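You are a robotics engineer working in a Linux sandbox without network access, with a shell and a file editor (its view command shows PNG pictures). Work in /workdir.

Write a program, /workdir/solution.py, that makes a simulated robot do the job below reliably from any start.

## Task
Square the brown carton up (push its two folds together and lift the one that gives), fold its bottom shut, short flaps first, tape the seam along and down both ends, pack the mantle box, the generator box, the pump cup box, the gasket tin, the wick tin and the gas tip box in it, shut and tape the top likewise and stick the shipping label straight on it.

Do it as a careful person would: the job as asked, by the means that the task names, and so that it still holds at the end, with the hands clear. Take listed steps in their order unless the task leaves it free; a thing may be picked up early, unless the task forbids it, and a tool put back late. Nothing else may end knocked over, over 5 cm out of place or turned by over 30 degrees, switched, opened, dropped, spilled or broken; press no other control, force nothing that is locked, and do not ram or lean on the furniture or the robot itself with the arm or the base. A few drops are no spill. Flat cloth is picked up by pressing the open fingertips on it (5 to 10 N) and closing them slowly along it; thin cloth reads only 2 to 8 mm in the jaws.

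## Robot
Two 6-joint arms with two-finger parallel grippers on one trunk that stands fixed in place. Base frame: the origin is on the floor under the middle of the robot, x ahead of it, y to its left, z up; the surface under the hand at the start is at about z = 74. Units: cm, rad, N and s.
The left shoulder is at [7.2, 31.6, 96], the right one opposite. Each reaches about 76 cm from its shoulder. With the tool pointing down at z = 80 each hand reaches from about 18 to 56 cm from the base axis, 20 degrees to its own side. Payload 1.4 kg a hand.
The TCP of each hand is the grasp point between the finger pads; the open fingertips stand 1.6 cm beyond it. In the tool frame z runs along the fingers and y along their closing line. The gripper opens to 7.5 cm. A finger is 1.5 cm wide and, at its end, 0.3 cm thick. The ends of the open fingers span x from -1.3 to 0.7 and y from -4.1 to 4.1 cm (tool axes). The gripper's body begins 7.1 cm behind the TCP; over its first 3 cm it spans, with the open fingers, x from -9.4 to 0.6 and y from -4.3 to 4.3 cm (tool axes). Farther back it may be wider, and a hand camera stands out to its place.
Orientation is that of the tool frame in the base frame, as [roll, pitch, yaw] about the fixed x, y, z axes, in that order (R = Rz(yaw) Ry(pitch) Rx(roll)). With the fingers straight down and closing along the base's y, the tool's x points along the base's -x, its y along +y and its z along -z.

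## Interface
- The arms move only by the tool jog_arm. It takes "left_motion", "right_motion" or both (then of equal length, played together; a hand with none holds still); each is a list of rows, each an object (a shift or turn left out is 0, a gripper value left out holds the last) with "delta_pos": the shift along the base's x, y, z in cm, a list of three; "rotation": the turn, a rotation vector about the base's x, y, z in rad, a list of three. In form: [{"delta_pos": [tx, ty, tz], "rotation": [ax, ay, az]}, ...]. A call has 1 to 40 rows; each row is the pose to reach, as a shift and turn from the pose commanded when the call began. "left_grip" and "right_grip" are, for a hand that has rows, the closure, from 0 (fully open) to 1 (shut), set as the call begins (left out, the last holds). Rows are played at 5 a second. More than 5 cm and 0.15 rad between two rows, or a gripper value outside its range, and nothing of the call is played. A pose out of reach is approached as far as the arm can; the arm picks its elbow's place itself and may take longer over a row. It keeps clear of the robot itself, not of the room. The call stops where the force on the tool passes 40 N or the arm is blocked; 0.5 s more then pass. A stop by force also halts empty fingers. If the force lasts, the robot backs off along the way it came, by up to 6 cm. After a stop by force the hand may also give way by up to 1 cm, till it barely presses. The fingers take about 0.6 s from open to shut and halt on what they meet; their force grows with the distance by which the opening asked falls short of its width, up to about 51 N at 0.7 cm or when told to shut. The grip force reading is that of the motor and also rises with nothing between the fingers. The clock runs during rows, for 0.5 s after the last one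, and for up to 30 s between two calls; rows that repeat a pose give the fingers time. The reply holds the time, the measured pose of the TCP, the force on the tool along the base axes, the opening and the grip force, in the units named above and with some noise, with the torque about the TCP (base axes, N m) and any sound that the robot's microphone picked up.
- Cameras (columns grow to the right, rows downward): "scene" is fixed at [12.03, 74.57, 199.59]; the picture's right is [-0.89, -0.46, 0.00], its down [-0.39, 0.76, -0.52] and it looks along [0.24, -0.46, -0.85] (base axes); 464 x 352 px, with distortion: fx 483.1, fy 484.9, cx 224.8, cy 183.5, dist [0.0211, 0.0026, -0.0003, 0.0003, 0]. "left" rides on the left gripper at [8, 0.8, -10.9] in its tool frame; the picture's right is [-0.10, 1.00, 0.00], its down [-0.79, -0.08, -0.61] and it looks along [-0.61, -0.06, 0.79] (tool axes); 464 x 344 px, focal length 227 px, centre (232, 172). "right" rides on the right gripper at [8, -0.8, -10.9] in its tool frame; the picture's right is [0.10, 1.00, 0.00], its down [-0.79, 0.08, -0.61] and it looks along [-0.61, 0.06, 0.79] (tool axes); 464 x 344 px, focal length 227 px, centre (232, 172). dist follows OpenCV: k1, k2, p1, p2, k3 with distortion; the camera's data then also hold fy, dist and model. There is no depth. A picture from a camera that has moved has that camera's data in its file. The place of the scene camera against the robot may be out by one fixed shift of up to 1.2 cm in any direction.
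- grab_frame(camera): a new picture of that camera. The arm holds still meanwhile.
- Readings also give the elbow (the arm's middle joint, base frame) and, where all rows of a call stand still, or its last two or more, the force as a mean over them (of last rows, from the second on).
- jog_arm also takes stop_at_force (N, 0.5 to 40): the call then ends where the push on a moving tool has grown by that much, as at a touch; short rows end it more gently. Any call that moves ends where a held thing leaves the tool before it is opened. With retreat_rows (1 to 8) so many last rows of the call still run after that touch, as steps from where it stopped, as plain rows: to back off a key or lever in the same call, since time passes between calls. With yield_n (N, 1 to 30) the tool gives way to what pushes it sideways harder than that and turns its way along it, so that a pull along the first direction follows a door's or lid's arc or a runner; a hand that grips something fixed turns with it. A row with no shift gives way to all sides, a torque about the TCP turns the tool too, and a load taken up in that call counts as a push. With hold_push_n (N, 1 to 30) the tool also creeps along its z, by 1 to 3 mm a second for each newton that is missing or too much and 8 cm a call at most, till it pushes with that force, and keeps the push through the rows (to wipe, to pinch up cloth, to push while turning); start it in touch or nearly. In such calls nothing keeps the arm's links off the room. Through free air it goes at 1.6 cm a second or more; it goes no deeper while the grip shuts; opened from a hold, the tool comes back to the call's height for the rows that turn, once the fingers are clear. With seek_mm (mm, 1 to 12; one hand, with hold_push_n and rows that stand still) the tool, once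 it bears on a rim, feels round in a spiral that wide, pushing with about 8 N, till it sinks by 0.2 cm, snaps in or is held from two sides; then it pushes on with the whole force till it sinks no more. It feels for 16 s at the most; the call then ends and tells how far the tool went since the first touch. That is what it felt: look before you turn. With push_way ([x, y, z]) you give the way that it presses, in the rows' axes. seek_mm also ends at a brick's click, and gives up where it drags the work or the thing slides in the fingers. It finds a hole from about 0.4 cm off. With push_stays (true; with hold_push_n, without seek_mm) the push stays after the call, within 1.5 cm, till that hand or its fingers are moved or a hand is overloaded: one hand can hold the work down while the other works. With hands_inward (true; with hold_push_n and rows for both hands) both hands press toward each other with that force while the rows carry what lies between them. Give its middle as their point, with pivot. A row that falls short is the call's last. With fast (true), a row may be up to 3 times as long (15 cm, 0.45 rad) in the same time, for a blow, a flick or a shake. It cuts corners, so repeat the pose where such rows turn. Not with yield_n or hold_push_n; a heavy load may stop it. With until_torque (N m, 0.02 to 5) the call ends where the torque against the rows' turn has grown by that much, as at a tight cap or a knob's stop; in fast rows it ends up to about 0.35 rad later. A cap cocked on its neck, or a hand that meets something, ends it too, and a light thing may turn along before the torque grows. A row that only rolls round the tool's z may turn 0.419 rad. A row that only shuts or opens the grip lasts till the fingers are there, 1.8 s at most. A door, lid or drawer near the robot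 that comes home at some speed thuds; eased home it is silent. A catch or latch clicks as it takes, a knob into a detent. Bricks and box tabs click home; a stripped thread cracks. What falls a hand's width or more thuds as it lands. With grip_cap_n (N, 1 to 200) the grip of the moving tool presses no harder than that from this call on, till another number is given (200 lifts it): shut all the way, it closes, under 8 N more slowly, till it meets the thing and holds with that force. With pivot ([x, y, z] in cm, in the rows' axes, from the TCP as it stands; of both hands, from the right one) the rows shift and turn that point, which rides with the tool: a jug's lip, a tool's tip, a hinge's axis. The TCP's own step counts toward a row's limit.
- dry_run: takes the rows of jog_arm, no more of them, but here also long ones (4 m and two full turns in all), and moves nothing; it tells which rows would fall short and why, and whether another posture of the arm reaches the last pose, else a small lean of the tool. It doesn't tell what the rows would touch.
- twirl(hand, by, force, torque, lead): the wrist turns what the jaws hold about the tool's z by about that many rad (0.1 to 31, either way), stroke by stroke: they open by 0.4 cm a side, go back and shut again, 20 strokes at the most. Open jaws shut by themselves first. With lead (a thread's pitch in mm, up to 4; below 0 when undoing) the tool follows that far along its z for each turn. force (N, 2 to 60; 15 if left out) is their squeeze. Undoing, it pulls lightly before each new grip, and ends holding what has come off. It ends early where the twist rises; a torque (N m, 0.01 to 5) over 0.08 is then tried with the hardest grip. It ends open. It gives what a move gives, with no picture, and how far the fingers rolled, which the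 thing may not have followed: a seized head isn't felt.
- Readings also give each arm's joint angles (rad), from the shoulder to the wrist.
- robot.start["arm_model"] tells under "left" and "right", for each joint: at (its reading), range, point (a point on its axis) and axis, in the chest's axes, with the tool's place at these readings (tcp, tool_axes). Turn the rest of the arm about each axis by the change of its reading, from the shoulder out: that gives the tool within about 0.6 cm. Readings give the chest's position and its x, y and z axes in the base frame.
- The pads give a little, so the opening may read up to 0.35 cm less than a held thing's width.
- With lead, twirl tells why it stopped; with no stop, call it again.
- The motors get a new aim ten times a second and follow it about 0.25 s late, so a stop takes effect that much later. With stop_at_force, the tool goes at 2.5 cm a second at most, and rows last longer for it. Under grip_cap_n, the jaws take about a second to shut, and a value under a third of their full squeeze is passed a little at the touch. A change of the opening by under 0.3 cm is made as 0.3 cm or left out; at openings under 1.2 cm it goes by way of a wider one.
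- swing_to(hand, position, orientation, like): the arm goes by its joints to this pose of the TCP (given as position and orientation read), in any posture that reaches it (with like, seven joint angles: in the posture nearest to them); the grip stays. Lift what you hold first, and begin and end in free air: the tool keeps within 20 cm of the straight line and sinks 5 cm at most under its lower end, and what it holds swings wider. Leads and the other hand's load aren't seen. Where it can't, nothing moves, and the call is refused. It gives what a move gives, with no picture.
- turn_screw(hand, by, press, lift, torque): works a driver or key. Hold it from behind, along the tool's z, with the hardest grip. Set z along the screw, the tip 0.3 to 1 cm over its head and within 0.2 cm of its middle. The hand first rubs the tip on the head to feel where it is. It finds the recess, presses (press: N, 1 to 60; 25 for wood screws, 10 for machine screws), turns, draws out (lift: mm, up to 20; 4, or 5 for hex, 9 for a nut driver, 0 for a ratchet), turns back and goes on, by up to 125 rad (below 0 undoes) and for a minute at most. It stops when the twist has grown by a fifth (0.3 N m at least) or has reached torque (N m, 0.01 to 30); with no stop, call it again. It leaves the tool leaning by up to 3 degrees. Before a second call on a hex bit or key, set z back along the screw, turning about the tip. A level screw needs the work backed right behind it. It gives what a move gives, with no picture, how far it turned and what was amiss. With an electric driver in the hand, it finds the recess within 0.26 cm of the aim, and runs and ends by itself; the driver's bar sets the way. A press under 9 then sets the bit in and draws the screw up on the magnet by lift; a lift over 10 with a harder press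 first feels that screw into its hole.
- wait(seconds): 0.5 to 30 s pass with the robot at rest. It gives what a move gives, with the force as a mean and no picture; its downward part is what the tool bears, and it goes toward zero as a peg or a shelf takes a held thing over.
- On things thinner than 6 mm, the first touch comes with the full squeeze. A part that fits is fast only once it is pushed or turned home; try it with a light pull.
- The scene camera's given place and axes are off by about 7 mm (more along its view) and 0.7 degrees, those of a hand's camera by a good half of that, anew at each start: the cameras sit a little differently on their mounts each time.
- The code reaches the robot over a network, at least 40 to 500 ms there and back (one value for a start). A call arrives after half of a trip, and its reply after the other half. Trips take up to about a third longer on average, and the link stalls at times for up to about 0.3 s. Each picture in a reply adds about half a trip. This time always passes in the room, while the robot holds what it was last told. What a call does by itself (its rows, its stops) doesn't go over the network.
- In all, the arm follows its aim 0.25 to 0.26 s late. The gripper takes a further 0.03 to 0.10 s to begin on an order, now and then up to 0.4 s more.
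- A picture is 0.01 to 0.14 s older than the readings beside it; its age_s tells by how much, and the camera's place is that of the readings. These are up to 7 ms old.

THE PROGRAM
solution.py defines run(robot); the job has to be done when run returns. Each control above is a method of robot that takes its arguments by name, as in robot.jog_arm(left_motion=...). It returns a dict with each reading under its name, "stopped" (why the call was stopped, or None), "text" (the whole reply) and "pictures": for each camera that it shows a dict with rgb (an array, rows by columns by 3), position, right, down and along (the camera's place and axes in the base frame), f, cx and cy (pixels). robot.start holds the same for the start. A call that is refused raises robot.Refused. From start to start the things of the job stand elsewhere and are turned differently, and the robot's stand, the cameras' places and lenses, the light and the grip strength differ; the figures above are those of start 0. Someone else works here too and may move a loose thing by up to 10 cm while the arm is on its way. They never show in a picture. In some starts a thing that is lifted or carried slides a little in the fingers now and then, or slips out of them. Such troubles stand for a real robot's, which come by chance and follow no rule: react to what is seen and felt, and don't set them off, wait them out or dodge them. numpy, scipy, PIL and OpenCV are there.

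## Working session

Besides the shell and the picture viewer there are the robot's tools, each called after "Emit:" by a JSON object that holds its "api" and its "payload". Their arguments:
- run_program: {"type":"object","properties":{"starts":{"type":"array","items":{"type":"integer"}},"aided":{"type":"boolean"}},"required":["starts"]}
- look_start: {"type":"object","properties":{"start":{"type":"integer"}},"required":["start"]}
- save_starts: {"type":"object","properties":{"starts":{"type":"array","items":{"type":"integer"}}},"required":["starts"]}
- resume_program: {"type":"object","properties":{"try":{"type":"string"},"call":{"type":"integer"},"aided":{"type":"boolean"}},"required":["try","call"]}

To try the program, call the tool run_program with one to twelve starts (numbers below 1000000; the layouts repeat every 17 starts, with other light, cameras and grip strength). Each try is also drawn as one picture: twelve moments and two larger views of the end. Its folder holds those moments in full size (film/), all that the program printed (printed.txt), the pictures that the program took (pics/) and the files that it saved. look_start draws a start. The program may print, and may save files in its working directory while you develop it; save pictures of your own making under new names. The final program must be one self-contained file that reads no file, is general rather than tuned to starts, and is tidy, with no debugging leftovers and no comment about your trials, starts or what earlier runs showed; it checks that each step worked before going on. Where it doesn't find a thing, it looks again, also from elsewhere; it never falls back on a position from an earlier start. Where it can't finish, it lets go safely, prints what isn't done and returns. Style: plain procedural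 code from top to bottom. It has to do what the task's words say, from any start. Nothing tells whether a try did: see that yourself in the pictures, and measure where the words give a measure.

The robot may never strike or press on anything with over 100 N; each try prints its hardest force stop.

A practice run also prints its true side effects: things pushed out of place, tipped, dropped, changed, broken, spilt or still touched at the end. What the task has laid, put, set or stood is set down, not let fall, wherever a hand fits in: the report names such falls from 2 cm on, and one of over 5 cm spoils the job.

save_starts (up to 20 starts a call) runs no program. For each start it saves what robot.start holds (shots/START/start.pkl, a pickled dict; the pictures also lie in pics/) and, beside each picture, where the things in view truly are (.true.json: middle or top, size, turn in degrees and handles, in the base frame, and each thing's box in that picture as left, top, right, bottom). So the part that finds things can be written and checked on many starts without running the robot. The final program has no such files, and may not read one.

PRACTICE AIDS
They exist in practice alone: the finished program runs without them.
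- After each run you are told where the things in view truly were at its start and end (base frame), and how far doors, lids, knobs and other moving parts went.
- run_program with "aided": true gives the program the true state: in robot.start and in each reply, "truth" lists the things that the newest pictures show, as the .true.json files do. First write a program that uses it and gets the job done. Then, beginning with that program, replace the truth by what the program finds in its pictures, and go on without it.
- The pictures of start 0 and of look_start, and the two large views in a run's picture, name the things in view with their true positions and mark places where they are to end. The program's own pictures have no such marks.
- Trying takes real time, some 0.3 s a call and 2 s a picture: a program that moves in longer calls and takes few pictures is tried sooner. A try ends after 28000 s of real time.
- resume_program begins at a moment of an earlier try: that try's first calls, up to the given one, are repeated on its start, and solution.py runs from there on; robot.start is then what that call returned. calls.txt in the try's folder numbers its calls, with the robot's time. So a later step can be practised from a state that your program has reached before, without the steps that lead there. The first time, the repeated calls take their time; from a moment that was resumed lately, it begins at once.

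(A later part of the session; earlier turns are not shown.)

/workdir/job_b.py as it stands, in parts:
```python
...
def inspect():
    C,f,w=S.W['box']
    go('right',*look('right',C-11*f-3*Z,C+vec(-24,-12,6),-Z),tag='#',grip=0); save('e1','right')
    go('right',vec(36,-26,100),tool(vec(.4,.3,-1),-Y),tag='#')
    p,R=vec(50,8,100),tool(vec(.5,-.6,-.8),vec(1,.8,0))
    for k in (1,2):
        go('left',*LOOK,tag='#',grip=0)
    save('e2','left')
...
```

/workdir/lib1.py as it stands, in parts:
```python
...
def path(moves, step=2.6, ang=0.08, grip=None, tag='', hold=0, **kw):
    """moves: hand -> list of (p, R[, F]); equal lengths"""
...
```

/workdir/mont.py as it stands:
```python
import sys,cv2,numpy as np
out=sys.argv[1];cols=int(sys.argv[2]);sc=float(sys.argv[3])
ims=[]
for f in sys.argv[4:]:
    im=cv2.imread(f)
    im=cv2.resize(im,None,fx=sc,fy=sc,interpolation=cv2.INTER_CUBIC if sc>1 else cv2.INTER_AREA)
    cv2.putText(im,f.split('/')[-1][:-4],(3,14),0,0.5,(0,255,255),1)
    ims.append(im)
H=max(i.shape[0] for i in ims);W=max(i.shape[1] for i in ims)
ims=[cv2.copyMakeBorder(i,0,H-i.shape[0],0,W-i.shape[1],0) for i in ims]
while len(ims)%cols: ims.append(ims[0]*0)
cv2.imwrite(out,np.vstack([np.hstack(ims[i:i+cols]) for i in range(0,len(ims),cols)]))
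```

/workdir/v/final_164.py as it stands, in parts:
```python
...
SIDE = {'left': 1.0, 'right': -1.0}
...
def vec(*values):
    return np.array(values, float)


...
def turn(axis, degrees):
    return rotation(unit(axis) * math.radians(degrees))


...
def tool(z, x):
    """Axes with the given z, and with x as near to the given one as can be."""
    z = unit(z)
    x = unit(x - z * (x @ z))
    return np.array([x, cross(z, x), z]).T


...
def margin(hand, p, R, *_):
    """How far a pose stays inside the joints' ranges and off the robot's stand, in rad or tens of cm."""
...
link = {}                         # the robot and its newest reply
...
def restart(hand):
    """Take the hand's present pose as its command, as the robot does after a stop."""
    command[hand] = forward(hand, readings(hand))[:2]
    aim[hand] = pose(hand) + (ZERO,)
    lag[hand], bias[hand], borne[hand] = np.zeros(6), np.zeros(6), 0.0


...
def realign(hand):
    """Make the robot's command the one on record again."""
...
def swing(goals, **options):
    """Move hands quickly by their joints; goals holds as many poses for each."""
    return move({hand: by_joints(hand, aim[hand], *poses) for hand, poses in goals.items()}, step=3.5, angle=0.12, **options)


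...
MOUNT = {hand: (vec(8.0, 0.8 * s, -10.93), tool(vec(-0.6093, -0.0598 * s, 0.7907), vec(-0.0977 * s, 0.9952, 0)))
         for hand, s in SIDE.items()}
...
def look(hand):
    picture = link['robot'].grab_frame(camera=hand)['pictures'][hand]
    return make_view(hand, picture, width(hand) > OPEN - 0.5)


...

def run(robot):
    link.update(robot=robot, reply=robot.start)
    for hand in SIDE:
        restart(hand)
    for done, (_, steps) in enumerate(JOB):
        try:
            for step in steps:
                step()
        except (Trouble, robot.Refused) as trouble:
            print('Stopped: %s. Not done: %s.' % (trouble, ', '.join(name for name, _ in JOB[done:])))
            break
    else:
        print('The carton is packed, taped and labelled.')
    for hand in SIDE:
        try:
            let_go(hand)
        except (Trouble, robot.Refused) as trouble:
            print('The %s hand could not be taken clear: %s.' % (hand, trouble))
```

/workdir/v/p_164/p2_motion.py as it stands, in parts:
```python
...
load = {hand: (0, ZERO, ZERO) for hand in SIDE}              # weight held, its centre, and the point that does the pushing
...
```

```bash
cd /workdir && sed -n 106,133p p/p3_views.py && cat > itemlooks.py <<'EOF'
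import json,glob,sys,cv2,numpy as np
rows=[]
for r in sys.argv[2:]:
    fs=sorted(glob.glob(r+'/pics/*_[lr]*.json'),key=lambda f:int(f.split('/')[-1].split('_')[0]))[24:]
    P=[np.array(json.load(open(f))['position']) for f in fs]; L=['left' in f for f in fs]
    close=[i for i in range(len(fs)) if L[i] and P[i][0]<19.5 and abs(P[i][1])<12 and P[i][2]<106]
    bottom=[i for i in close if P[i][2]>99]; top=[i for i in close if P[i][2]<=99]
    items=[i for i in range(bottom[-1]+1,top[0]) if L[i] and P[i][1]>8 and P[i][2]<106 and (i+1==len(fs) or L[i+1])]
    row=[]
    for i in items:
        im=cv2.resize(cv2.imread(fs[i][:-4]+'png')[:230,72:392],None,fx=0.66,fy=0.66); cv2.putText(im,r.split('start')[-1]+' '+fs[i].split('/')[-1][:5],(3,145),0,0.45,(0,255,255),1); row.append(im)
    row+= [np.zeros_like(row[0])]*(9-len(row))
    rows.append(np.hstack(row[:9]))
cv2.imwrite(sys.argv[1],np.vstack(rows))
EOF
python3 itemlooks.py /tmp/il.png runs/164_start305 runs/165_start307 runs/165_start308; for r in runs/164_start* runs/165_start*; do echo $r $(tail -1 $r/calls.txt); done; grep -v "jog_arm$\|grab_frame$" runs/165_start307/calls.txt | head
```

```text
def look(hand):
    picture = link['robot'].grab_frame(camera=hand)['pictures'][hand]
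    return make_view(hand, picture, width(hand) > OPEN - 0.5)


def viewpoint(hand, target, offset):
    """A pose that puts the camera at an offset from the target, or near that, and shows the target clear of the fingers."""
    options = []
    for lower, nearer in itertools.product((0, 3, 6), (0, 3, 6, 9, 12, -3, -6, -9)):
        place = target + offset - nearer * outward(hand, target + offset) - lower * Z
        sight = tool(target - place, -outward(hand, target) - Z)
        R = turn(sight[:, 1], 17) @ sight
        options.append((place - R @ MOUNT[hand][0], R))
    return max(options, key=lambda option: min(margin(hand, *option), 0.06))


def watch(target, hands=SIDE, offset=vec(-16, 19, 26)):
    """Views of a place, each hand's from its own side. A hand that does not look makes way, unless it bears a load."""
    goals = {hand: [parked(hand)] for hand in SIDE if not load[hand][0]}
    goals.update({hand: [viewpoint(hand, target, offset * (1, SIDE[hand], 1))] for hand in hands})
    swing(goals, jaws=dict.fromkeys(hands, OPEN), hold=3)
    views = [look(hand) for hand in hands]
    for hand in goals:
        if np.abs(inverse(hand, *command[hand]) - readings(hand))[:3].max() > 0.03:
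            realign(hand)
    return views


runs/164_start300 444 1133.7 s jog_arm
runs/164_start301 507 1493.3 s jog_arm
runs/164_start302 446 1187.4 s jog_arm
runs/164_start303 438 1188.8 s jog_arm
runs/164_start304 493 1317.6 s jog_arm
runs/164_start305 457 1194.4 s jog_arm
runs/165_start306 446 1233.4 s jog_arm
runs/165_start307 447 1286.8 s jog_arm
runs/165_start308 461 1197.5 s jog_arm
runs/165_start309 447 1176.6 s jog_arm
runs/165_start310 447 1350.8 s jog_arm
runs/165_start311 437 1148.6 s jog_arm
```

View /tmp/il.png

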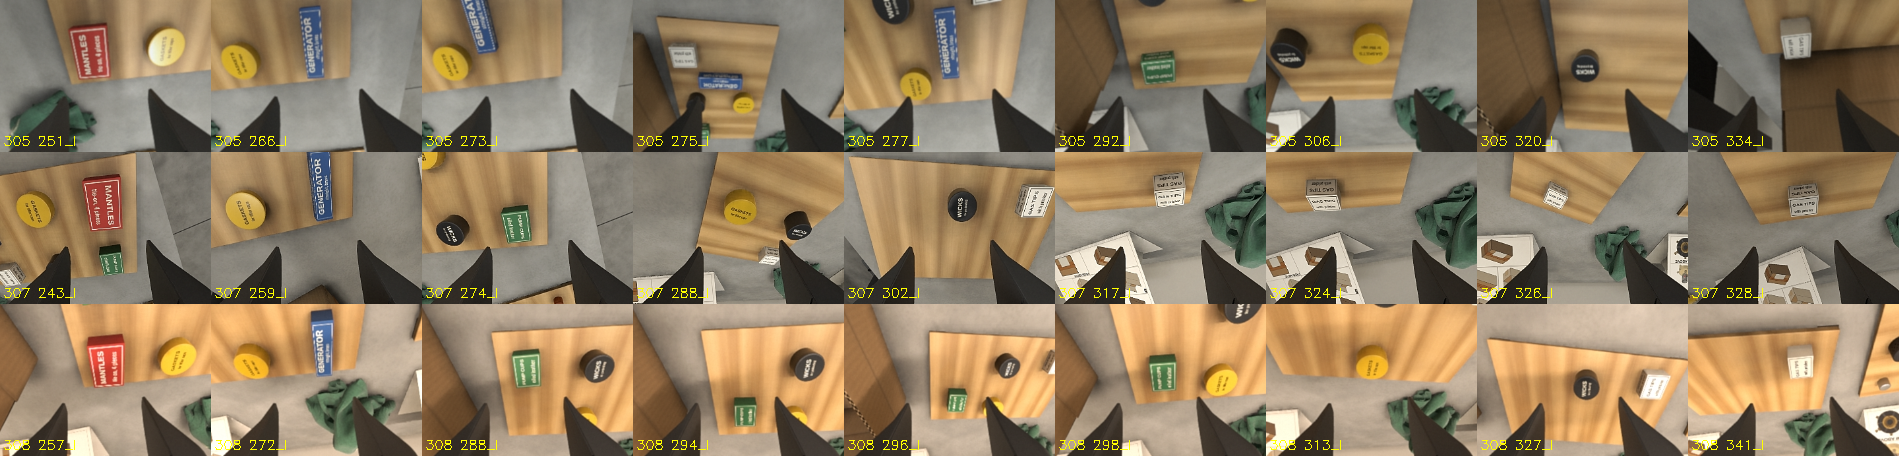

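```bash
cd /workdir && cat > mkinspect.py <<'EOF'
src=open('v/final_164.py').read()
src=src[:src.index('def run(robot):')]+'''def far_pose(place, target=vec(54.5, -3, 79)):
    options = []
    for roll in range(0, 360, 10):
        sight = tool(target - place, -Z)
        sight = turn(sight[:, 2], roll) @ sight
        R = turn(sight[:, 1], 17) @ sight
        options.append((place - R @ MOUNT['left'][0], R))
    return max(options, key=lambda o: margin('left', *o))


def run(robot):
    link.update(robot=robot, reply=robot.start)
    for hand in SIDE:
        restart(hand)
        realign(hand)
    for place in (vec(60, 28, 104), vec(62, 26, 98)):
        swing({'left': [far_pose(place)]}, hold=3)
        look('left')
'''
open('v/inspect.py','w').write(src)
EOF
python3 mkinspect.py && cd v && python3 - <<'EOF'
import importlib.util,numpy as np
sp=importlib.util.spec_from_file_location('m','inspect.py'); m=importlib.util.module_from_spec(sp)
EOF
cd /workdir && mv v/inspect.py v/farlook.py && sed -i 's#v/inspect.py#v/farlook.py#' mkinspect.py && python3 - <<'EOF'
import sys; sys.path.insert(0,'v')
import farlook as m, numpy as np
for pl in ((60,28,104),(62,26,98),(64,28,98),(66,24,100)):
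    p,R=m.far_pose(m.vec(*pl)); print(pl,p.round(1),R[:,2].round(2),R[:,0].round(2),round(m.margin('left',p,R),2))
EOF
```

```text
(60, 28, 104) [56.5 20.9 93. ] [ 0.03 -0.91 -0.42] [ 0.57 -0.33  0.76] 0.14
(62, 26, 98) [57.  18.1 88.2] [-0.01 -0.94 -0.35] [ 0.69 -0.26  0.68] 0.03
(64, 28, 98) [57.9 19.9 89. ] [-0.02 -0.93 -0.36] [ 0.79 -0.23  0.56] -0.03
(66, 24, 100) [58.8 17.2 90.7] [-0.07 -0.88 -0.48] [ 0.85 -0.31  0.44] -0.26
```

```bash
cd /workdir && cp v/farlook.py solution.py
```

```text
(no output)
```

Emit:
{"api": "resume_program", "payload": {"try": "165_start311", "call": 437, "aided": false}}

```text
start 311: the program ran to its end; ended at 1159 s after 6 calls; force stops 0; side effects: none; picture: runs/166_start311/film.png
truly, at the start (base frame, cm): brown carton middle [34.4, -1.7, 74.2], turned -103.0 degrees; mantle box middle [33.5, 19.3, 76.7], turned 123.0 degrees; brown carton inside top [30.0, -0.8, 81.8], turned -103.0 degrees; generator box middle [50.8, 32.1, 76.4], turned 123.0 degrees; pump cup box middle [27.4, 27.9, 76.6], turned 127.0 degrees; gasket tin middle [42.4, 24.9, 76.4], turned 123.0 degrees; wick tin middle [36.0, 33.9, 76.8], turned 127.0 degrees; gas tip box middle [44.4, 41.1, 76.5], turned 128.0 degrees; brown carton front bottom flap middle [25.7, 0.2, 74.2], turned to 0.0 degrees (shut 90.0, open 0.0); brown carton back bottom flap middle [22.4, -14.4, 75.1], turned to 0.0 degrees (shut 90.0, open 0.0); brown carton left bottom flap middle [26.9, 3.6, 74.8], turned to 0.0 degrees (shut 90.0, open 0.0); brown carton back wall middle [31.1, -16.4, 75.1], turned to 178.0 degrees (shut 90.0, open 0.0); order board middle [39.6, 29.7, 74.6], turned 125.0 degrees; brown carton left wall middle [35.2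, 1.7, 74.8], turned to 2.0 degrees (shut 90.0, open 0.0); brown carton front top flap middle [43.1, -3.7, 74.2], turned to 0.0 degrees (shut 90.0, open 0.0); brown carton back top flap middle [39.8, -18.3, 75.1], turned to 0.0 degrees (shut 90.0, open 0.0)
truly, at the end (base frame, cm): brown carton middle [44.6, 2.9, 79.2], turned 9.0 degrees; shipping label middle [45.3, -1.5, 84.5], turned -80.0 degrees; brown carton right top flap middle [53.1, -3.5, 83.9], turned to 90.0 degrees (shut 90.0, open 0.0); brown carton front top flap middle [45.2, -0.9, 84.3], turned to 90.3 degrees (shut 90.0, open 0.0); brown carton right wall middle [56.9, -2.9, 79.2], turned to 89.9 degrees (shut 90.0, open 0.0); order board middle [39.6, 29.7, 74.6], turned 125.0 degrees; green t-shirt middle [71.0, 41.6, 77.5], its own corners (two of the hem, then the upper outer ends) [[71.5, 49.7, 74.2], [73.3, 42.1, 74.1], [61.2, 40.0, 74.1], [78.3, 47.7, 74.3]], the middle of its top edge [65.7, 32.4, 74.2], 17% lying open; brown carton back top flap middle [46.4, -8.5, 84.3], turned to 90.0 degrees (shut 90.0, open 0.0); brown carton left top flap middle [38.5, -5.9, 83.9], turned to 90.0 degrees (shut 90.0, open 0.0); red tape gun middle [40.3, -42.6, 78.1], turned -2.0 degrees; carton leaflet middle [80.5, -2.5, 87.3], turned -102.0 degrees; brown carton left wall middle [34.8, -6.5, 79.2], turned to 89.9 degrees (shut 90.0, open 0.0); brown carton back wall middle [47.0, -12.3, 79.2], turned to 90.1 degrees (shut 90.0, open 0.0); packing tool board middle [40.5, -49.5, 74.6], turned -91.0 degrees; label feeder middle [42.4, -58.0, 78.9], turned -91.0 degrees; inner flame cap middle [49.5, 56.2, 76.1], turned -90.0 degrees
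truly, parts that move: brown carton front bottom flap turns from 90 (shut) to 0 (open) degrees: 0 at the start, -0.8 to 90.3 on the way, 90 at the end; brown carton back bottom flap turns from 90 (shut) to 0 (open) degrees: 0 at the start, -12 to 90.3 on the way, 90 at the end; brown carton left bottom flap turns from 90 (shut) to 0 (open) degrees: 0 at the start, 0 to 167 on the way, 89.7 at the end; brown carton back wall turns from 90 (shut) to 0 (open) degrees: 178 at the start, 45 to 178 on the way, 90.1 at the end; brown carton left wall turns from 90 (shut) to 0 (open) degrees: 2 at the start, 2 to 135 on the way, 89.9 at the end; brown carton front top flap turns from 90 (shut) to 0 (open) degrees: 0 at the start, -1.9 to 90.3 on the way, 90.3 at the end; brown carton back top flap turns from 90 (shut) to 0 (open) degrees: 0 at the start, -1.8 to 90.3 on the way, 90 at the end; brown carton left top flap turns from 90 (shut) to 0 (open) degrees: 0 at the start, -1.6 to 164.7 on the way, 90 at the end
```

```bash
cd /workdir && cp v/final_164.py solution.py && ls runs/166_start311/pics | tail -8 && python3 mont.py /tmp/far.png 2 1.6 $(ls runs/166_start311/pics/*_left.png | tail -2)
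```

```text
495_left.json
495_left.png
497_left.json
497_left.png
```

View /tmp/far.png

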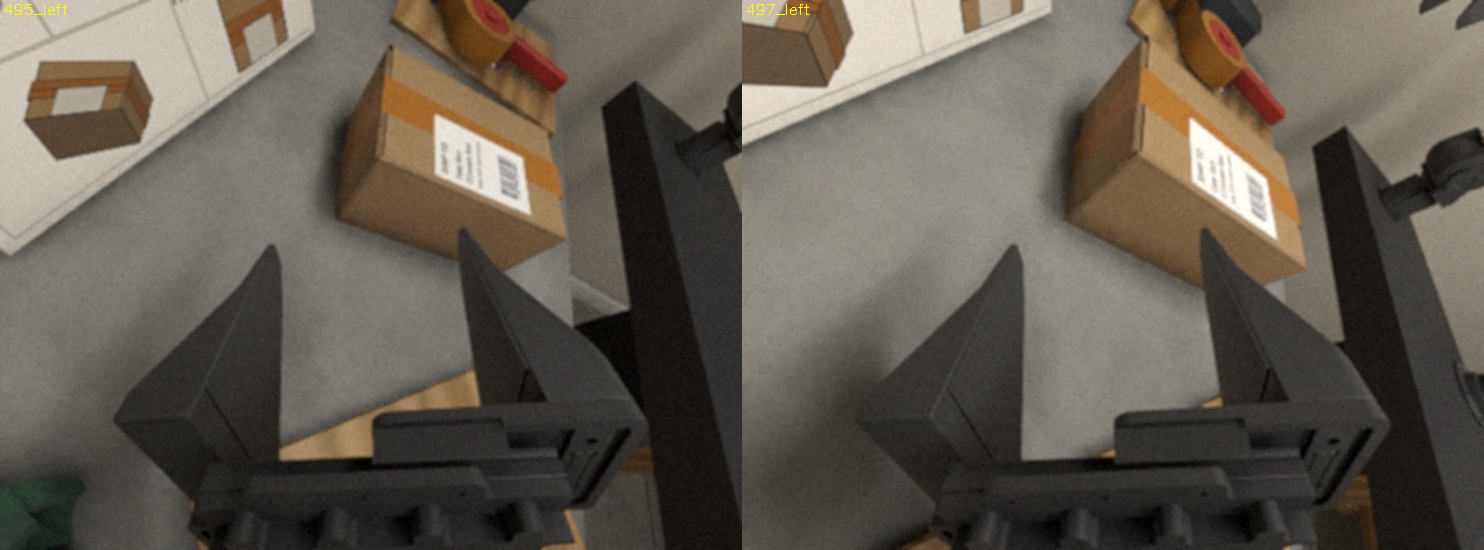

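```bash
cd /workdir && cat > farcrop.py <<'EOF'
import sys,glob,cv2,numpy as np
out=[]
for r in sys.argv[2:]:
    f=sorted(glob.glob(r+'/pics/*_left.png'))[-1]
    im=cv2.imread(f)[10:170,175:300].astype(np.float32)
    im=cv2.GaussianBlur(im,(0,0),0.6); im=np.clip(im*(135/np.median(im)),0,255).astype(np.uint8)
    im=cv2.resize(im,None,fx=3.6,fy=3.2,interpolation=cv2.INTER_CUBIC)
    cv2.putText(im,r.split('start')[-1],(5,20),0,0.7,(0,255,255),2); out.append(im)
while len(out)%4 and len(out)>4: out.append(np.zeros_like(out[0]))
cv2.imwrite(sys.argv[1],np.vstack([np.hstack(out[i:i+4]) for i in range(0,len(out),4)]))
EOF
python3 farcrop.py /tmp/far.png runs/166_start311
```

```text
(no output)
```

View /tmp/far.png

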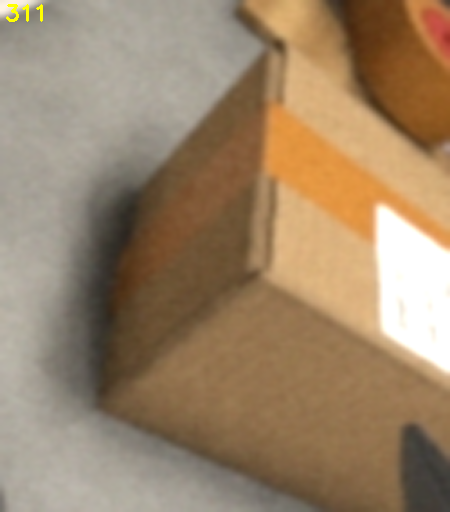

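```bash
cd /workdir && cp v/farlook.py solution.py
```

```text
(no output)
```

Emit:
{"api": "resume_program", "payload": {"try": "165_start310", "call": 447, "aided": false}}

```text
start 310: the program ran to its end; ended at 1364 s after 6 calls; force stops 0; side effects: none; picture: runs/167_start310/film.png
truly, at the start (base frame, cm): brown carton middle [41.5, 10.4, 74.2], turned -104.0 degrees; mantle box middle [46.7, 37.8, 76.7], turned -163.0 degrees; brown carton inside top [37.1, 11.5, 81.8], turned -104.0 degrees; generator box middle [39.1, 57.9, 76.4], turned -162.0 degrees; pump cup box middle [36.8, 34.3, 76.6], turned -158.0 degrees; gasket tin middle [43.7, 47.9, 76.4], turned -163.0 degrees; wick tin middle [33.3, 44.2, 76.8], turned -158.0 degrees; gas tip box middle [28.7, 54.3, 76.5], turned -158.0 degrees; shipping label middle [42.8, -41.4, 82.7], turned -90.0 degrees; brown carton back bottom flap middle [29.3, -2.0, 75.1], turned to 0.0 degrees (shut 90.0, open 0.0); brown carton back wall middle [37.9, -4.1, 75.1], turned to 178.0 degrees (shut 90.0, open 0.0); brown carton front bottom flap middle [32.8, 12.5, 74.2], turned to 0.0 degrees (shut 90.0, open 0.0); brown carton left bottom flap middle [34.0, 15.9, 74.8], turned to 0.0 degrees (shut 90.0, open 0.0); brown carton left wall middle [42.3, 13.8, 74.8], turned to 2.0 degrees (shut 90.0, open 0.0); order board middle [38.3, 46.5, 74.6], turned -161.0 degrees; brown carton back top flap middle [46.5, -6.2, 75.1], turned to 0.0 degrees (shut 90.0, open 0.0)
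truly, at the end (base frame, cm): brown carton middle [43.0, 2.1, 79.2], turned 10.0 degrees; shipping label middle [43.3, -2.1, 84.5], turned -79.0 degrees; brown carton right top flap middle [51.4, -4.1, 83.9], turned to 90.1 degrees (shut 90.0, open 0.0); brown carton right wall middle [55.2, -3.5, 79.2], turned to 91.2 degrees (shut 90.0, open 0.0); brown carton front top flap middle [43.7, -1.6, 84.3], turned to 90.3 degrees (shut 90.0, open 0.0); carton leaflet middle [76.5, 4.0, 87.3], turned -92.0 degrees; red tape gun middle [43.2, -25.8, 78.1], turned 0.0 degrees; brown carton left top flap middle [37.0, -6.9, 83.9], turned to 90.2 degrees (shut 90.0, open 0.0); brown carton back top flap middle [44.7, -9.3, 84.3], turned to 90.0 degrees (shut 90.0, open 0.0); label feeder middle [45.5, -41.4, 78.9], turned -90.0 degrees; packing tool board middle [43.3, -32.9, 74.6], turned -90.0 degrees; brown carton back wall middle [45.4, -13.1, 79.2], turned to 88.8 degrees (shut 90.0, open 0.0); brown carton left wall middle [33.2, -7.5, 79.2], turned to 91.2 degrees (shut 90.0, open 0.0); order board middle [38.3, 46.5, 74.6], turned -161.0 degrees; green t-shirt middle [71.0, 56.6, 77.5], its own corners (two of the hem, then the upper outer ends) [[71.5, 64.7, 74.2], [73.3, 57.1, 74.1], [61.2, 55.0, 74.1], [78.3, 62.7, 74.3]], the middle of its top edge [65.7, 47.4, 74.2], 17% lying open
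truly, parts that move: brown carton back bottom flap turns from 90 (shut) to 0 (open) degrees: 0 at the start, -12 to 90.4 on the way, 90 at the end; brown carton back wall turns from 90 (shut) to 0 (open) degrees: 178 at the start, 45 to 178 on the way, 88.8 at the end; brown carton front bottom flap turns from 90 (shut) to 0 (open) degrees: 0 at the start, -0.9 to 90.4 on the way, 90 at the end; brown carton left bottom flap turns from 90 (shut) to 0 (open) degrees: 0 at the start, 0 to 166.1 on the way, 89.7 at the end; brown carton left wall turns from 90 (shut) to 0 (open) degrees: 2 at the start, 2 to 135 on the way, 91.2 at the end; brown carton back top flap turns from 90 (shut) to 0 (open) degrees: 0 at the start, -1.2 to 90.3 on the way, 90 at the end; brown carton left top flap turns from 90 (shut) to 0 (open) degrees: 0 at the start, -1.6 to 166.1 on the way, 90.2 at the end; brown carton front top flap turns from 90 (shut) to 0 (open) degrees: 0 at the start, -1.7 to 90.3 on the way, 90.3 at the end
```

Emit:
{"api": "resume_program", "payload": {"try": "165_start309", "call": 447, "aided": false}}

```text
start 309: the program ran to its end; ended at 1187 s after 6 calls; force stops 0; side effects: none; picture: runs/168_start309/film.png
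truly, at the start (base frame, cm): brown carton middle [40.0, 3.7, 74.2], turned -106.0 degrees; mantle box middle [52.8, 36.8, 76.7], turned -110.0 degrees; brown carton inside top [35.7, 4.9, 81.8], turned -106.0 degrees; generator box middle [32.2, 42.9, 76.4], turned -110.0 degrees; pump cup box middle [49.6, 26.8, 76.6], turned -106.0 degrees; gasket tin middle [43.0, 40.5, 76.4], turned -110.0 degrees; wick tin middle [39.6, 30.0, 76.8], turned -106.0 degrees; gas tip box middle [28.8, 32.5, 76.5], turned -105.0 degrees; shipping label middle [39.0, -53.0, 82.7], turned -90.0 degrees; brown carton back bottom flap middle [27.4, -8.3, 75.1], turned to 0.0 degrees (shut 90.0, open 0.0); brown carton front bottom flap middle [31.4, 6.1, 74.2], turned to 0.0 degrees (shut 90.0, open 0.0); brown carton back wall middle [36.0, -10.7, 75.1], turned to 178.0 degrees (shut 90.0, open 0.0); brown carton left bottom flap middle [32.8, 9.4, 74.8], turned to 0.0 degrees (shut 90.0, open 0.0); brown carton left wall middle [40.9, 7.1, 74.8], turned to 2.0 degrees (shut 90.0, open 0.0); order board middle [40.8, 35.4, 74.6], turned -108.0 degrees; brown carton back top flap middle [44.5, -13.1, 75.1], turned to 0.0 degrees (shut 90.0, open 0.0)
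truly, at the end (base frame, cm): brown carton middle [44.0, 1.0, 79.2], turned 11.0 degrees; shipping label middle [44.6, -3.8, 84.5], turned -79.0 degrees; brown carton right top flap middle [52.6, -5.1, 83.9], turned to 90.0 degrees (shut 90.0, open 0.0); brown carton front top flap middle [44.7, -2.7, 84.3], turned to 90.3 degrees (shut 90.0, open 0.0); brown carton right wall middle [56.4, -4.4, 79.2], turned to 90.4 degrees (shut 90.0, open 0.0); carton leaflet middle [77.5, 4.1, 87.3], turned -78.0 degrees; order board middle [40.8, 35.4, 74.6], turned -108.0 degrees; brown carton left top flap middle [38.2, -8.0, 83.9], turned to 90.0 degrees (shut 90.0, open 0.0); red tape gun middle [39.7, -37.6, 78.1], turned -1.0 degrees; brown carton back top flap middle [46.1, -10.3, 84.3], turned to 90.0 degrees (shut 90.0, open 0.0); brown carton left wall middle [34.4, -8.7, 79.2], turned to 90.4 degrees (shut 90.0, open 0.0); brown carton back wall middle [46.8, -14.1, 79.2], turned to 89.6 degrees (shut 90.0, open 0.0); green t-shirt middle [71.0, 46.6, 77.5], its own corners (two of the hem, then the upper outer ends) [[71.4, 54.7, 74.2], [73.3, 47.1, 74.1], [61.1, 45.0, 74.1], [78.3, 52.7, 74.3]], the middle of its top edge [65.7, 37.4, 74.2], 17% lying open; packing tool board middle [39.5, -44.5, 74.6], turned -90.0 degrees; label feeder middle [41.6, -53.0, 78.9], turned -90.0 degrees
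truly, parts that move: brown carton back bottom flap turns from 90 (shut) to 0 (open) degrees: 0 at the start, -10.9 to 90.3 on the way, 90 at the end; brown carton front bottom flap turns from 90 (shut) to 0 (open) degrees: 0 at the start, -0.7 to 90.3 on the way, 90 at the end; brown carton back wall turns from 90 (shut) to 0 (open) degrees: 178 at the start, 45 to 178 on the way, 89.6 at the end; brown carton left bottom flap turns from 90 (shut) to 0 (open) degrees: 0 at the start, 0 to 164.6 on the way, 89.7 at the end; brown carton left wall turns from 90 (shut) to 0 (open) degrees: 2 at the start, 2 to 135 on the way, 90.4 at the end; brown carton back top flap turns from 90 (shut) to 0 (open) degrees: 0 at the start, -1.2 to 90.3 on the way, 90 at the end; brown carton left top flap turns from 90 (shut) to 0 (open) degrees: 0 at the start, -1.4 to 164.7 on the way, 90 at the end; brown carton front top flap turns from 90 (shut) to 0 (open) degrees: 0 at the start, -1.7 to 90.3 on the way, 90.3 at the end
```

Emit:
{"api": "resume_program", "payload": {"try": "165_start308", "call": 461, "aided": false}}

```text
start 308: the program ran to its end; ended at 1208 s after 6 calls; force stops 0; side effects: none; picture: runs/169_start308/film.png
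truly, at the start (base frame, cm): brown carton middle [47.0, -0.2, 74.2], turned -90.0 degrees; mantle box middle [56.9, 23.1, 76.7], turned 167.0 degrees; brown carton inside top [42.5, -0.2, 81.8], turned -90.0 degrees; generator box middle [60.3, 44.3, 76.4], turned 168.0 degrees; pump cup box middle [46.6, 25.0, 76.6], turned 172.0 degrees; gasket tin middle [59.3, 33.3, 76.4], turned 167.0 degrees; wick tin middle [48.5, 35.3, 76.8], turned 172.0 degrees; gas tip box middle [49.5, 46.3, 76.5], turned 172.0 degrees; shipping label middle [51.0, -51.5, 82.7], turned -90.0 degrees; brown carton back bottom flap middle [38.1, -15.2, 75.1], turned to 0.0 degrees (shut 90.0, open 0.0); brown carton front bottom flap middle [38.1, -0.2, 74.2], turned to 0.0 degrees (shut 90.0, open 0.0); brown carton left bottom flap middle [38.5, 3.3, 74.8], turned to 0.0 degrees (shut 90.0, open 0.0); brown carton back wall middle [47.0, -15.2, 75.1], turned to 178.0 degrees (shut 90.0, open 0.0); brown carton left wall middle [47.0, 3.3, 74.8], turned to 2.0 degrees (shut 90.0, open 0.0); copper reserve cap middle [42.5, 61.2, 76.1], turned -90.0 degrees; brown carton back top flap middle [55.9, -15.2, 75.1], turned to 0.0 degrees (shut 90.0, open 0.0)
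truly, at the end (base frame, cm): brown carton middle [43.6, 2.1, 79.2], turned 9.0 degrees; shipping label middle [44.4, -2.8, 84.5], turned -79.0 degrees; order board middle [54.0, 34.8, 74.6], turned 169.0 degrees; brown carton right top flap middle [52.1, -4.2, 83.9], turned to 90.2 degrees (shut 90.0, open 0.0); brown carton right wall middle [55.9, -3.6, 79.2], turned to 90.2 degrees (shut 90.0, open 0.0); brown carton front top flap middle [44.2, -1.6, 84.3], turned to 90.3 degrees (shut 90.0, open 0.0); brown carton left top flap middle [37.6, -6.7, 83.9], turned to 90.0 degrees (shut 90.0, open 0.0); brown carton back top flap middle [45.4, -9.3, 84.3], turned to 90.0 degrees (shut 90.0, open 0.0); brown carton back wall middle [46.0, -13.0, 79.2], turned to 89.8 degrees (shut 90.0, open 0.0); brown carton left wall middle [33.8, -7.3, 79.2], turned to 90.2 degrees (shut 90.0, open 0.0); red tape gun middle [53.0, -36.8, 78.1], turned 1.0 degrees; packing tool board middle [51.5, -43.0, 74.6], turned -90.0 degrees; carton leaflet middle [84.0, -8.0, 87.3], turned -90.0 degrees; green t-shirt middle [81.0, 46.6, 77.5], its own corners (two of the hem, then the upper outer ends) [[81.5, 54.7, 74.2], [83.3, 47.1, 74.1], [71.2, 45.0, 74.1], [88.3, 52.7, 74.3]], the middle of its top edge [75.7, 37.4, 74.2], 17% lying open; label feeder middle [53.6, -51.5, 78.9], turned -90.0 degrees
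truly, parts that move: brown carton back bottom flap turns from 90 (shut) to 0 (open) degrees: 0 at the start, -11.2 to 90.4 on the way, 90 at the end; brown carton front bottom flap turns from 90 (shut) to 0 (open) degrees: 0 at the start, -0.4 to 90.4 on the way, 90 at the end; brown carton left bottom flap turns from 90 (shut) to 0 (open) degrees: 0 at the start, 0 to 172 on the way, 89.7 at the end; brown carton back wall turns from 90 (shut) to 0 (open) degrees: 178 at the start, 45 to 178 on the way, 89.8 at the end; brown carton left wall turns from 90 (shut) to 0 (open) degrees: 2 at the start, 2 to 135 on the way, 90.2 at the end; brown carton back top flap turns from 90 (shut) to 0 (open) degrees: 0 at the start, -1.6 to 90.3 on the way, 90 at the end; brown carton left top flap turns from 90 (shut) to 0 (open) degrees: 0 at the start, -1.5 to 154.5 on the way, 90 at the end; brown carton front top flap turns from 90 (shut) to 0 (open) degrees: 0 at the start, -1 to 90.3 on the way, 90.3 at the end
```

Emit:
{"api": "resume_program", "payload": {"try": "165_start307", "call": 447, "aided": false}}

```text
start 307: the program ran to its end; ended at 1299 s after 6 calls; force stops 0; side effects: none; picture: runs/170_start307/film.png
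truly, at the start (base frame, cm): brown carton middle [51.4, 10.1, 74.2], turned -88.0 degrees; mantle box middle [43.4, 39.2, 76.7], turned 67.0 degrees; brown carton inside top [46.9, 9.9, 81.8], turned -88.0 degrees; generator box middle [63.7, 32.1, 76.4], turned 68.0 degrees; pump cup box middle [47.1, 49.1, 76.6], turned 72.0 degrees; gasket tin middle [53.0, 35.1, 76.4], turned 67.0 degrees; wick tin middle [56.9, 45.4, 76.8], turned 72.0 degrees; gas tip box middle [67.6, 42.4, 76.5], turned 72.0 degrees; shipping label middle [54.4, -39.9, 82.7], turned -89.0 degrees; brown carton back bottom flap middle [43.0, -5.2, 75.1], turned to 0.0 degrees (shut 90.0, open 0.0); brown carton front bottom flap middle [42.5, 9.8, 74.2], turned to 0.0 degrees (shut 90.0, open 0.0); brown carton left bottom flap middle [42.8, 13.3, 74.8], turned to 0.0 degrees (shut 90.0, open 0.0); brown carton back wall middle [51.9, -4.9, 75.1], turned to 178.0 degrees (shut 90.0, open 0.0); brown carton left wall middle [51.3, 13.6, 74.8], turned to 2.0 degrees (shut 90.0, open 0.0); brown carton back top flap middle [60.7, -4.7, 75.1], turned to 0.0 degrees (shut 90.0, open 0.0); red tape gun middle [53.5, -24.4, 78.1], turned 1.0 degrees
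truly, at the end (base frame, cm): brown carton middle [43.4, 2.8, 79.2], turned 9.0 degrees; shipping label middle [43.5, -1.3, 84.5], turned -80.0 degrees; brown carton right top flap middle [51.9, -3.7, 83.7], turned to 93.6 degrees (shut 90.0, open 0.0); brown carton front top flap middle [44.0, -1.0, 84.3], turned to 90.5 degrees (shut 90.0, open 0.0); brown carton right wall middle [55.7, -3.1, 79.2], turned to 89.8 degrees (shut 90.0, open 0.0); order board middle [55.4, 40.0, 74.6], turned 69.0 degrees; brown carton left top flap middle [37.4, -6.0, 83.8], turned to 92.5 degrees (shut 90.0, open 0.0); brown carton back top flap middle [45.3, -8.6, 84.3], turned to 90.2 degrees (shut 90.0, open 0.0); brown carton back wall middle [45.9, -12.4, 79.2], turned to 90.2 degrees (shut 90.0, open 0.0); brown carton left wall middle [33.6, -6.6, 79.2], turned to 89.8 degrees (shut 90.0, open 0.0); red tape gun middle [54.1, -24.4, 78.1], turned 1.0 degrees; packing tool board middle [54.8, -31.4, 74.6], turned -89.0 degrees; label feeder middle [57.0, -39.9, 78.9], turned -89.0 degrees; carton leaflet middle [91.5, 7.3, 87.3], turned -84.0 degrees
truly, parts that move: brown carton back bottom flap turns from 90 (shut) to 0 (open) degrees: 0 at the start, -11.8 to 90.3 on the way, 90 at the end; brown carton front bottom flap turns from 90 (shut) to 0 (open) degrees: 0 at the start, -0.2 to 90.3 on the way, 90 at the end; brown carton left bottom flap turns from 90 (shut) to 0 (open) degrees: 0 at the start, 0 to 163.4 on the way, 89.7 at the end; brown carton back wall turns from 90 (shut) to 0 (open) degrees: 178 at the start, 45 to 178 on the way, 90.2 at the end; brown carton left wall turns from 90 (shut) to 0 (open) degrees: 2 at the start, 2 to 135 on the way, 89.8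 at the end; brown carton back top flap turns from 90 (shut) to 0 (open) degrees: 0 at the start, -1.2 to 90.5 on the way, 90.2 at the end; brown carton left top flap turns from 90 (shut) to 0 (open) degrees: 0 at the start, -1.5 to 164.1 on the way, 92.5 at the end; brown carton front top flap turns from 90 (shut) to 0 (open) degrees: 0 at the start, -1.7 to 90.5 on the way, 90.5 at the end
```

Emit:
{"api": "resume_program", "payload": {"try": "165_start306", "call": 446, "aided": false}}

```text
start 306: the program ran to its end; ended at 1245 s after 6 calls; force stops 0; side effects: none; picture: runs/171_start306/film.png
truly, at the start (base frame, cm): brown carton middle [40.6, 9.5, 74.2], turned -90.0 degrees; mantle box middle [56.5, 28.7, 76.7], turned 175.0 degrees; brown carton inside top [36.2, 9.5, 81.8], turned -90.0 degrees; generator box middle [57.2, 50.2, 76.4], turned 175.0 degrees; pump cup box middle [46.0, 29.3, 76.6], turned 179.0 degrees; gasket tin middle [57.6, 39.2, 76.4], turned 175.0 degrees; wick tin middle [46.6, 39.8, 76.8], turned 179.0 degrees; gas tip box middle [46.2, 50.8, 76.5], turned 179.0 degrees; shipping label middle [48.1, -40.1, 82.7], turned -91.0 degrees; brown carton back bottom flap middle [31.8, -5.5, 75.1], turned to 0.0 degrees (shut 90.0, open 0.0); brown carton front bottom flap middle [31.7, 9.5, 74.2], turned to 0.0 degrees (shut 90.0, open 0.0); brown carton back wall middle [40.7, -5.5, 75.1], turned to 178.0 degrees (shut 90.0, open 0.0); brown carton left bottom flap middle [32.1, 13.0, 74.8], turned to 0.0 degrees (shut 90.0, open 0.0); brown carton left wall middle [40.6, 13.0, 74.8], turned to 2.0 degrees (shut 90.0, open 0.0); brown carton back top flap middle [49.6, -5.5, 75.1], turned to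 0.0 degrees (shut 90.0, open 0.0); brown carton front top flap middle [49.5, 9.5, 74.2], turned to 0.0 degrees (shut 90.0, open 0.0)
truly, at the end (base frame, cm): brown carton middle [42.1, 2.6, 79.2], turned 12.0 degrees; shipping label middle [42.7, -1.5, 84.5], turned -79.0 degrees; brown carton right wall middle [54.7, -2.5, 79.2], turned to 89.8 degrees (shut 90.0, open 0.0); brown carton right top flap middle [51.0, -3.3, 83.9], turned to 90.0 degrees (shut 90.0, open 0.0); brown carton front top flap middle [42.9, -1.1, 84.3], turned to 90.3 degrees (shut 90.0, open 0.0); order board middle [52.1, 40.0, 74.6], turned 177.0 degrees; carton leaflet middle [83.4, 8.4, 87.3], turned -97.0 degrees; brown carton left top flap middle [36.5, -6.4, 83.9], turned to 90.0 degrees (shut 90.0, open 0.0); brown carton back top flap middle [44.6, -8.6, 84.3], turned to 90.0 degrees (shut 90.0, open 0.0); brown carton back wall middle [45.4, -12.4, 79.2], turned to 90.2 degrees (shut 90.0, open 0.0); brown carton left wall middle [32.8, -7.2, 79.2], turned to 89.8 degrees (shut 90.0, open 0.0); red tape gun middle [48.4, -24.5, 78.1], turned -1.0 degrees; packing tool board middle [48.7, -31.7, 74.6], turned -91.0 degrees; label feeder middle [50.8, -40.2, 78.9], turned -91.0 degrees; green t-shirt middle [76.0, 56.6, 77.5], its own corners (two of the hem, then the upper outer ends) [[76.5, 64.7, 74.2], [78.3, 57.1, 74.1], [66.2, 55.0, 74.1], [83.3, 62.7, 74.3]], the middle of its top edge [70.7, 47.4, 74.2], 17% lying open
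truly, parts that move: brown carton back bottom flap turns from 90 (shut) to 0 (open) degrees: 0 at the start, -11.3 to 90.3 on the way, 90 at the end; brown carton front bottom flap turns from 90 (shut) to 0 (open) degrees: 0 at the start, -1.3 to 90.3 on the way, 90 at the end; brown carton back wall turns from 90 (shut) to 0 (open) degrees: 178 at the start, 45 to 178 on the way, 90.2 at the end; brown carton left bottom flap turns from 90 (shut) to 0 (open) degrees: 0 at the start, 0 to 165.1 on the way, 89.7 at the end; brown carton left wall turns from 90 (shut) to 0 (open) degrees: 2 at the start, 2 to 135 on the way, 89.8 at the end; brown carton back top flap turns from 90 (shut) to 0 (open) degrees: 0 at the start, -1.2 to 90.3 on the way, 90 at the end; brown carton front top flap turns from 90 (shut) to 0 (open) degrees: 0 at the start, -1.7 to 90.3 on the way, 90.3 at the end; brown carton left top flap turns from 90 (shut) to 0 (open) degrees: 0 at the start, -1.5 to 164.2 on the way, 90 at the end
```

```bash
cd /workdir && cp v/final_164.py solution.py && ls -d runs/16[6-9]* runs/17* && python3 farcrop.py /tmp/far.png runs/16[7-9]_* runs/17[01]_*
```

```text
runs/166_start311
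runs/167_start310
runs/168_start309
runs/169_start308
runs/170_start307
runs/171_start306
```

View /tmp/far.png

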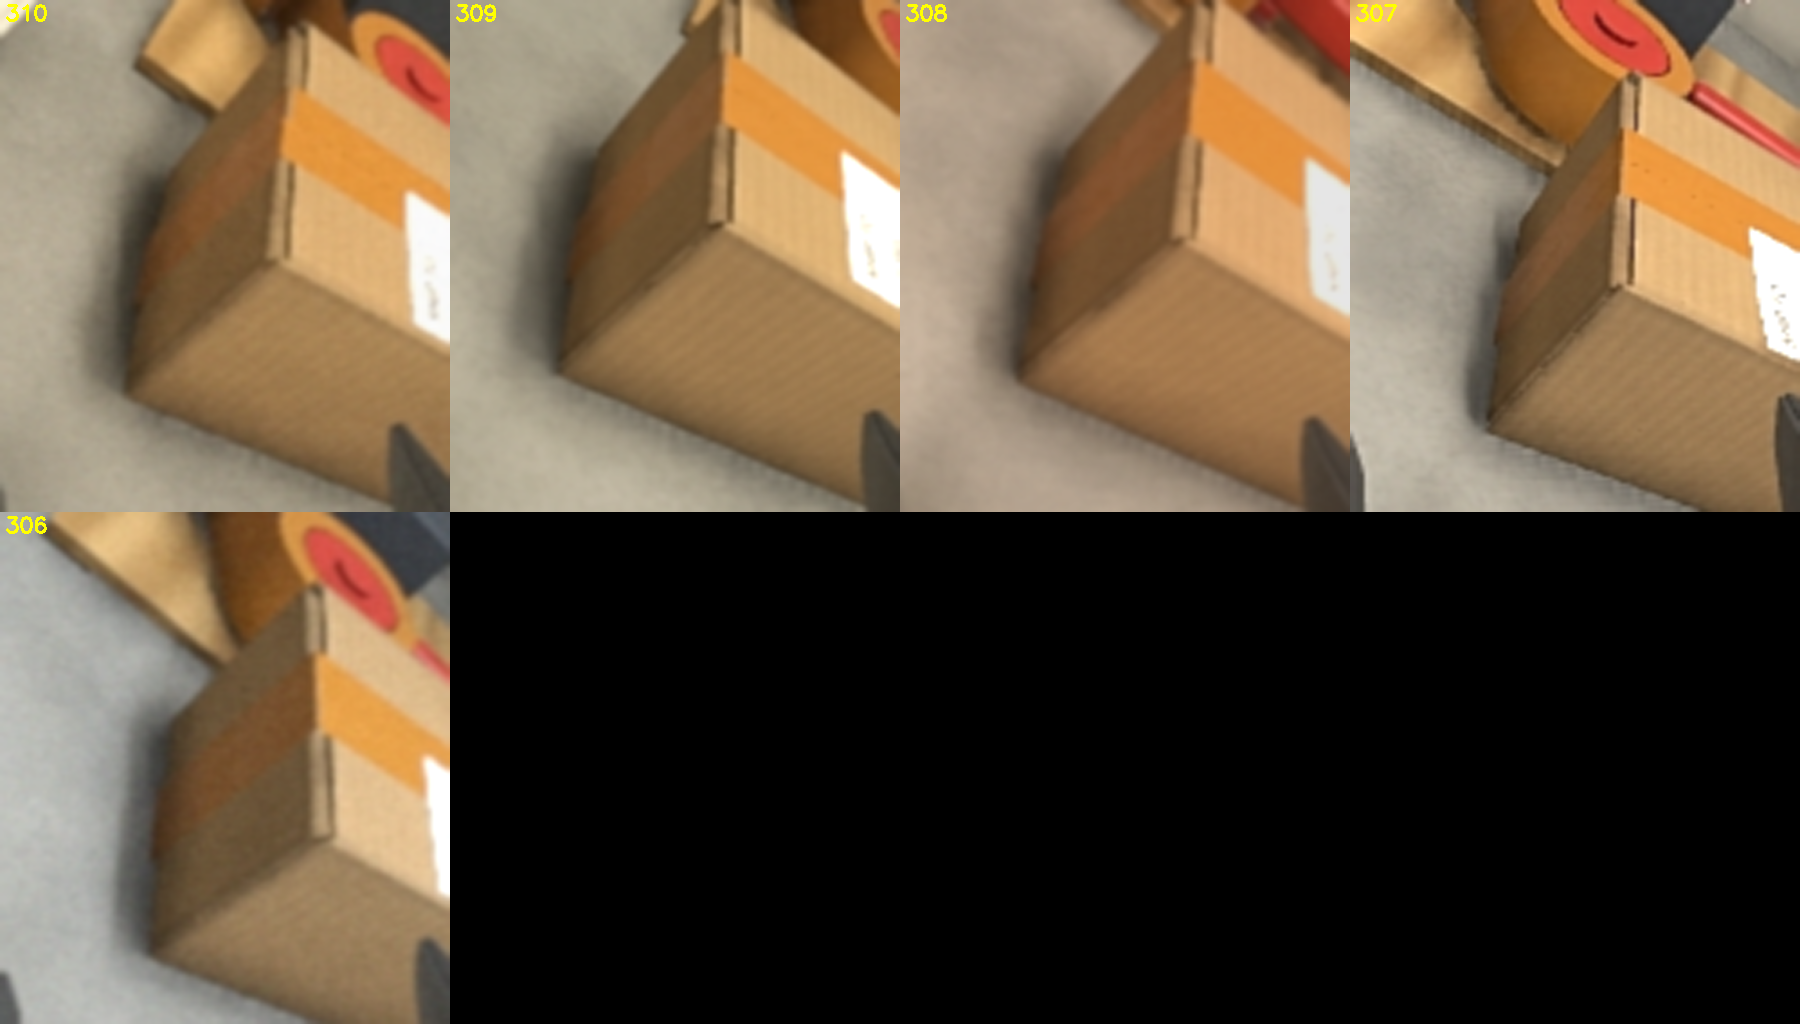

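```bash
cd /workdir && cmp solution.py v/final_164.py && echo final-restored && cat p/p8_tape.py | sed -n 150,282p
```

```text
final-restored
    known['gun'] = home = known['gun home']
    carry(*by_joints('right', aim['right'], above_gun(home), lying(home, 8)), step=2.5, hold=2)
    lay_down(*lying(home))


def release_flaps():
    go('left', straddle(1.3, 3), straddle(5.5), straddle(10), jaws=OPEN, step=0.8)


def hold_flaps():
    """Press both long flaps flat with the left hand, a fingertip on each."""
    for _ in range(4):
        swing({'left': [straddle(10)]}, jaws={'left': OPEN})
        go('left', straddle(5.5))
        go('left', straddle(3, 1), straddle(1.3, 6), step=0.5)
        go('left', straddle(1.3, 7), jaws=4.5, hold=3)
        if go('left', straddle(0, 13), hold=1) and (pose('left')[0] - aim['left'][0])[2] < 1:
            known['carton'][4:] = 90
            return
        release_flaps()
        see_carton(hands=['left'])
    raise Trouble('the long flaps do not lie flat')


def draw_to(place):
    """Slide the carton along its length by the pressed flaps, pulling harder till it follows."""
    shift = place[0] - known['carton'][0]
    if abs(shift) < 1.3:
        return
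    swing({'right': [parked('right')]})
    hold_flaps()
    (p, R, force), start, way = aim['left'], pose('left')[0], np.sign(shift) * top_frame()[1]
    for pull in (3, 5, 7, 9):
        go('left', (p + abs(shift) * way, R, force + pull * way), step=0.4, hold=2)
        moved = (pose('left')[0] - start) @ way
        if moved > abs(shift) - 0.5:
            break
    known['carton'][:2] += moved * way[:2]
    go('left', (p + moved * way, R, force))
    release_flaps()
    see_shut()


def see_shut():
    """Look at the carton when its long flaps may be taped down or may have sprung back."""
    known['carton'][4 + LEFT:] = 65
    see_carton((1, 1, 3, 1, 1, 1, 18, 18))


def roll(places):
    """Lead the roller through the places; gives what was heard on the way."""
    heard.clear()
    carry(*[rolling(*place) for place in places], step=0.5, angle=0.05, hold=2)
    return set(heard)


def start_tape():
    """Roll up the far wall. Tells whether the tape was heard to run, which it does only close to the seam's line."""
    sounds = roll(FAR_WALL)
    (p, R), (middle, ahead, _) = pose('right'), top_frame(known['seam'])
    known['seam'][:2] += np.clip((p + R @ load['right'][2] - middle) @ ahead - 13, -1.2, 1.2) * ahead[:2]
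    if 'rip' in sounds | roll([(12.7, -3.3, 7.5, -6, 0)]):
        return True
    roll([(13.7, -3.3, 7.5)])
    return False


def lay_tape(aside):
    """Notes whether the tape took hold and was heard to be cut at its end, and only there."""
    hold_flaps()
    left = top_frame()[2]
    known['carton'][:2] -= (0.5 if known['rim'] == BOTTOM_UP else 0.1) * left[:2]          # pressing the flaps shoves the empty carton
    known['seam'] = known['carton'][:3] + aside * left
    route = [rolling(16, 6.5, 55, aside=-19), rolling(15, 2.5, 28, aside=-10), rolling(15, -1.5, 16)]
    carry(*by_joints('right', aim['right'], above_gun(known['gun']), *route), step=2, hold=2)
    droop = DROOP * math.log(handle_breadth() / known['handle'])
    known['seam'] -= droop * left
    if not -1.5 < droop < 4 or taping_room(known['seam']) < -0.14 or not start_tape():
        carry(*by_joints('right', aim['right'], *route[::-1]), step=2)
        release_flaps()
        swing({'left': [parked('left')]})
        return
    sounds = roll(FAR_EDGE)
    go('left', straddle(0), straddle(2.4, 0, 2, 1), straddle(3.4, 0, 2, 12), dab(3, 17, 6), step=1.5)
    sounds |= roll(SEAM)
    go('left', dab(7.5, 2, 3), dab(7.5, 0.5, 1.5), jaws=0, step=2)
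    go('left', dab(7.5, 0.5, 0), dab(7.5, 0.5, 0, 11), step=0.5)
    sounds |= roll(NEAR_EDGE)
    known['tape cut'] = any('snap' in roll(last_tab()[first:]) for first in (0, 1)) and 'snap' not in sounds
    go('left', dab(7.5, 0.5, 0), dab(7.5, 4, 4), dab(3, 22, 8), step=2)
    carry(*by_joints('right', aim['right'], rolling(-15, 2.5, 30), rolling(-8, 5.5, 40), rolling(10, 7.5, 60, aside=-8)), step=2.5)


def tape_contrasts():
    """By how much the seam's line is redder than the card beside it, at spots on the top and down the near wall."""
    views = see_carton((1.5, 1, 6, 2, 0.1, 0.1, 2, 2))
    middle, ahead, left = top_frame()
    spots = [(middle + along * ahead, Z) for along in (9, 4.5, 0, -4.5, -9)]
    spots += [(middle - (HALF_LENGTH + CARD) * ahead - depth * Z, -ahead) for depth in (1.5, 3)]
    points, normals = (np.array(part) for part in zip(*spots))
    contrasts = []
    for view in views + watch(points[-1], ['left'], 12 * left - 14 * ahead + 14 * Z):
        sights = view['camera'][0] - points
        facing = (sights * normals).sum(1) > 0.22 * np.linalg.norm(sights, axis=1)
        pixels = project(view['camera'], points[:, None] + np.outer((-1, 0, 1, -6, -5, -4.2, 4.2, 5, 6), left))
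        excess = view['rgb'] @ np.float32([math.exp(-white[view['hand']][0]), -1, 0])
        redness = np.log(sample(cv2.GaussianBlur(excess, (0, 0), 1.2), pixels).clip(0) + 6)
        contrasts.append((redness[:, :3].mean(1) - np.median(redness[:, 3:], axis=1)) * facing * sample(view['free'], pixels).min(1))
    return np.max(contrasts, axis=0)


def tape_seam():
    """Each new try begins with a new grip on the gun."""
    for aside in (0, 0, -1, 1, 0):
        for shift in (draw_to, slide_to) * 2:
            place = known['carton'][:3]
            if taping_room(place) < 0.01 or taping_room(place + (0.5, -1, 1)) < -0.12:
                shift(taping_place())
        known['tape cut'] = False
        try:
            take_gun()
            lay_tape(aside)
            put_gun()
        except Slipped:
            withdraw('right')
            withdraw('left')
            recover_gun()
        if known['tape cut'] and tape_contrasts().min() > 0.25:
            return
        see_shut()
    raise Trouble('the tape does not hold')
```

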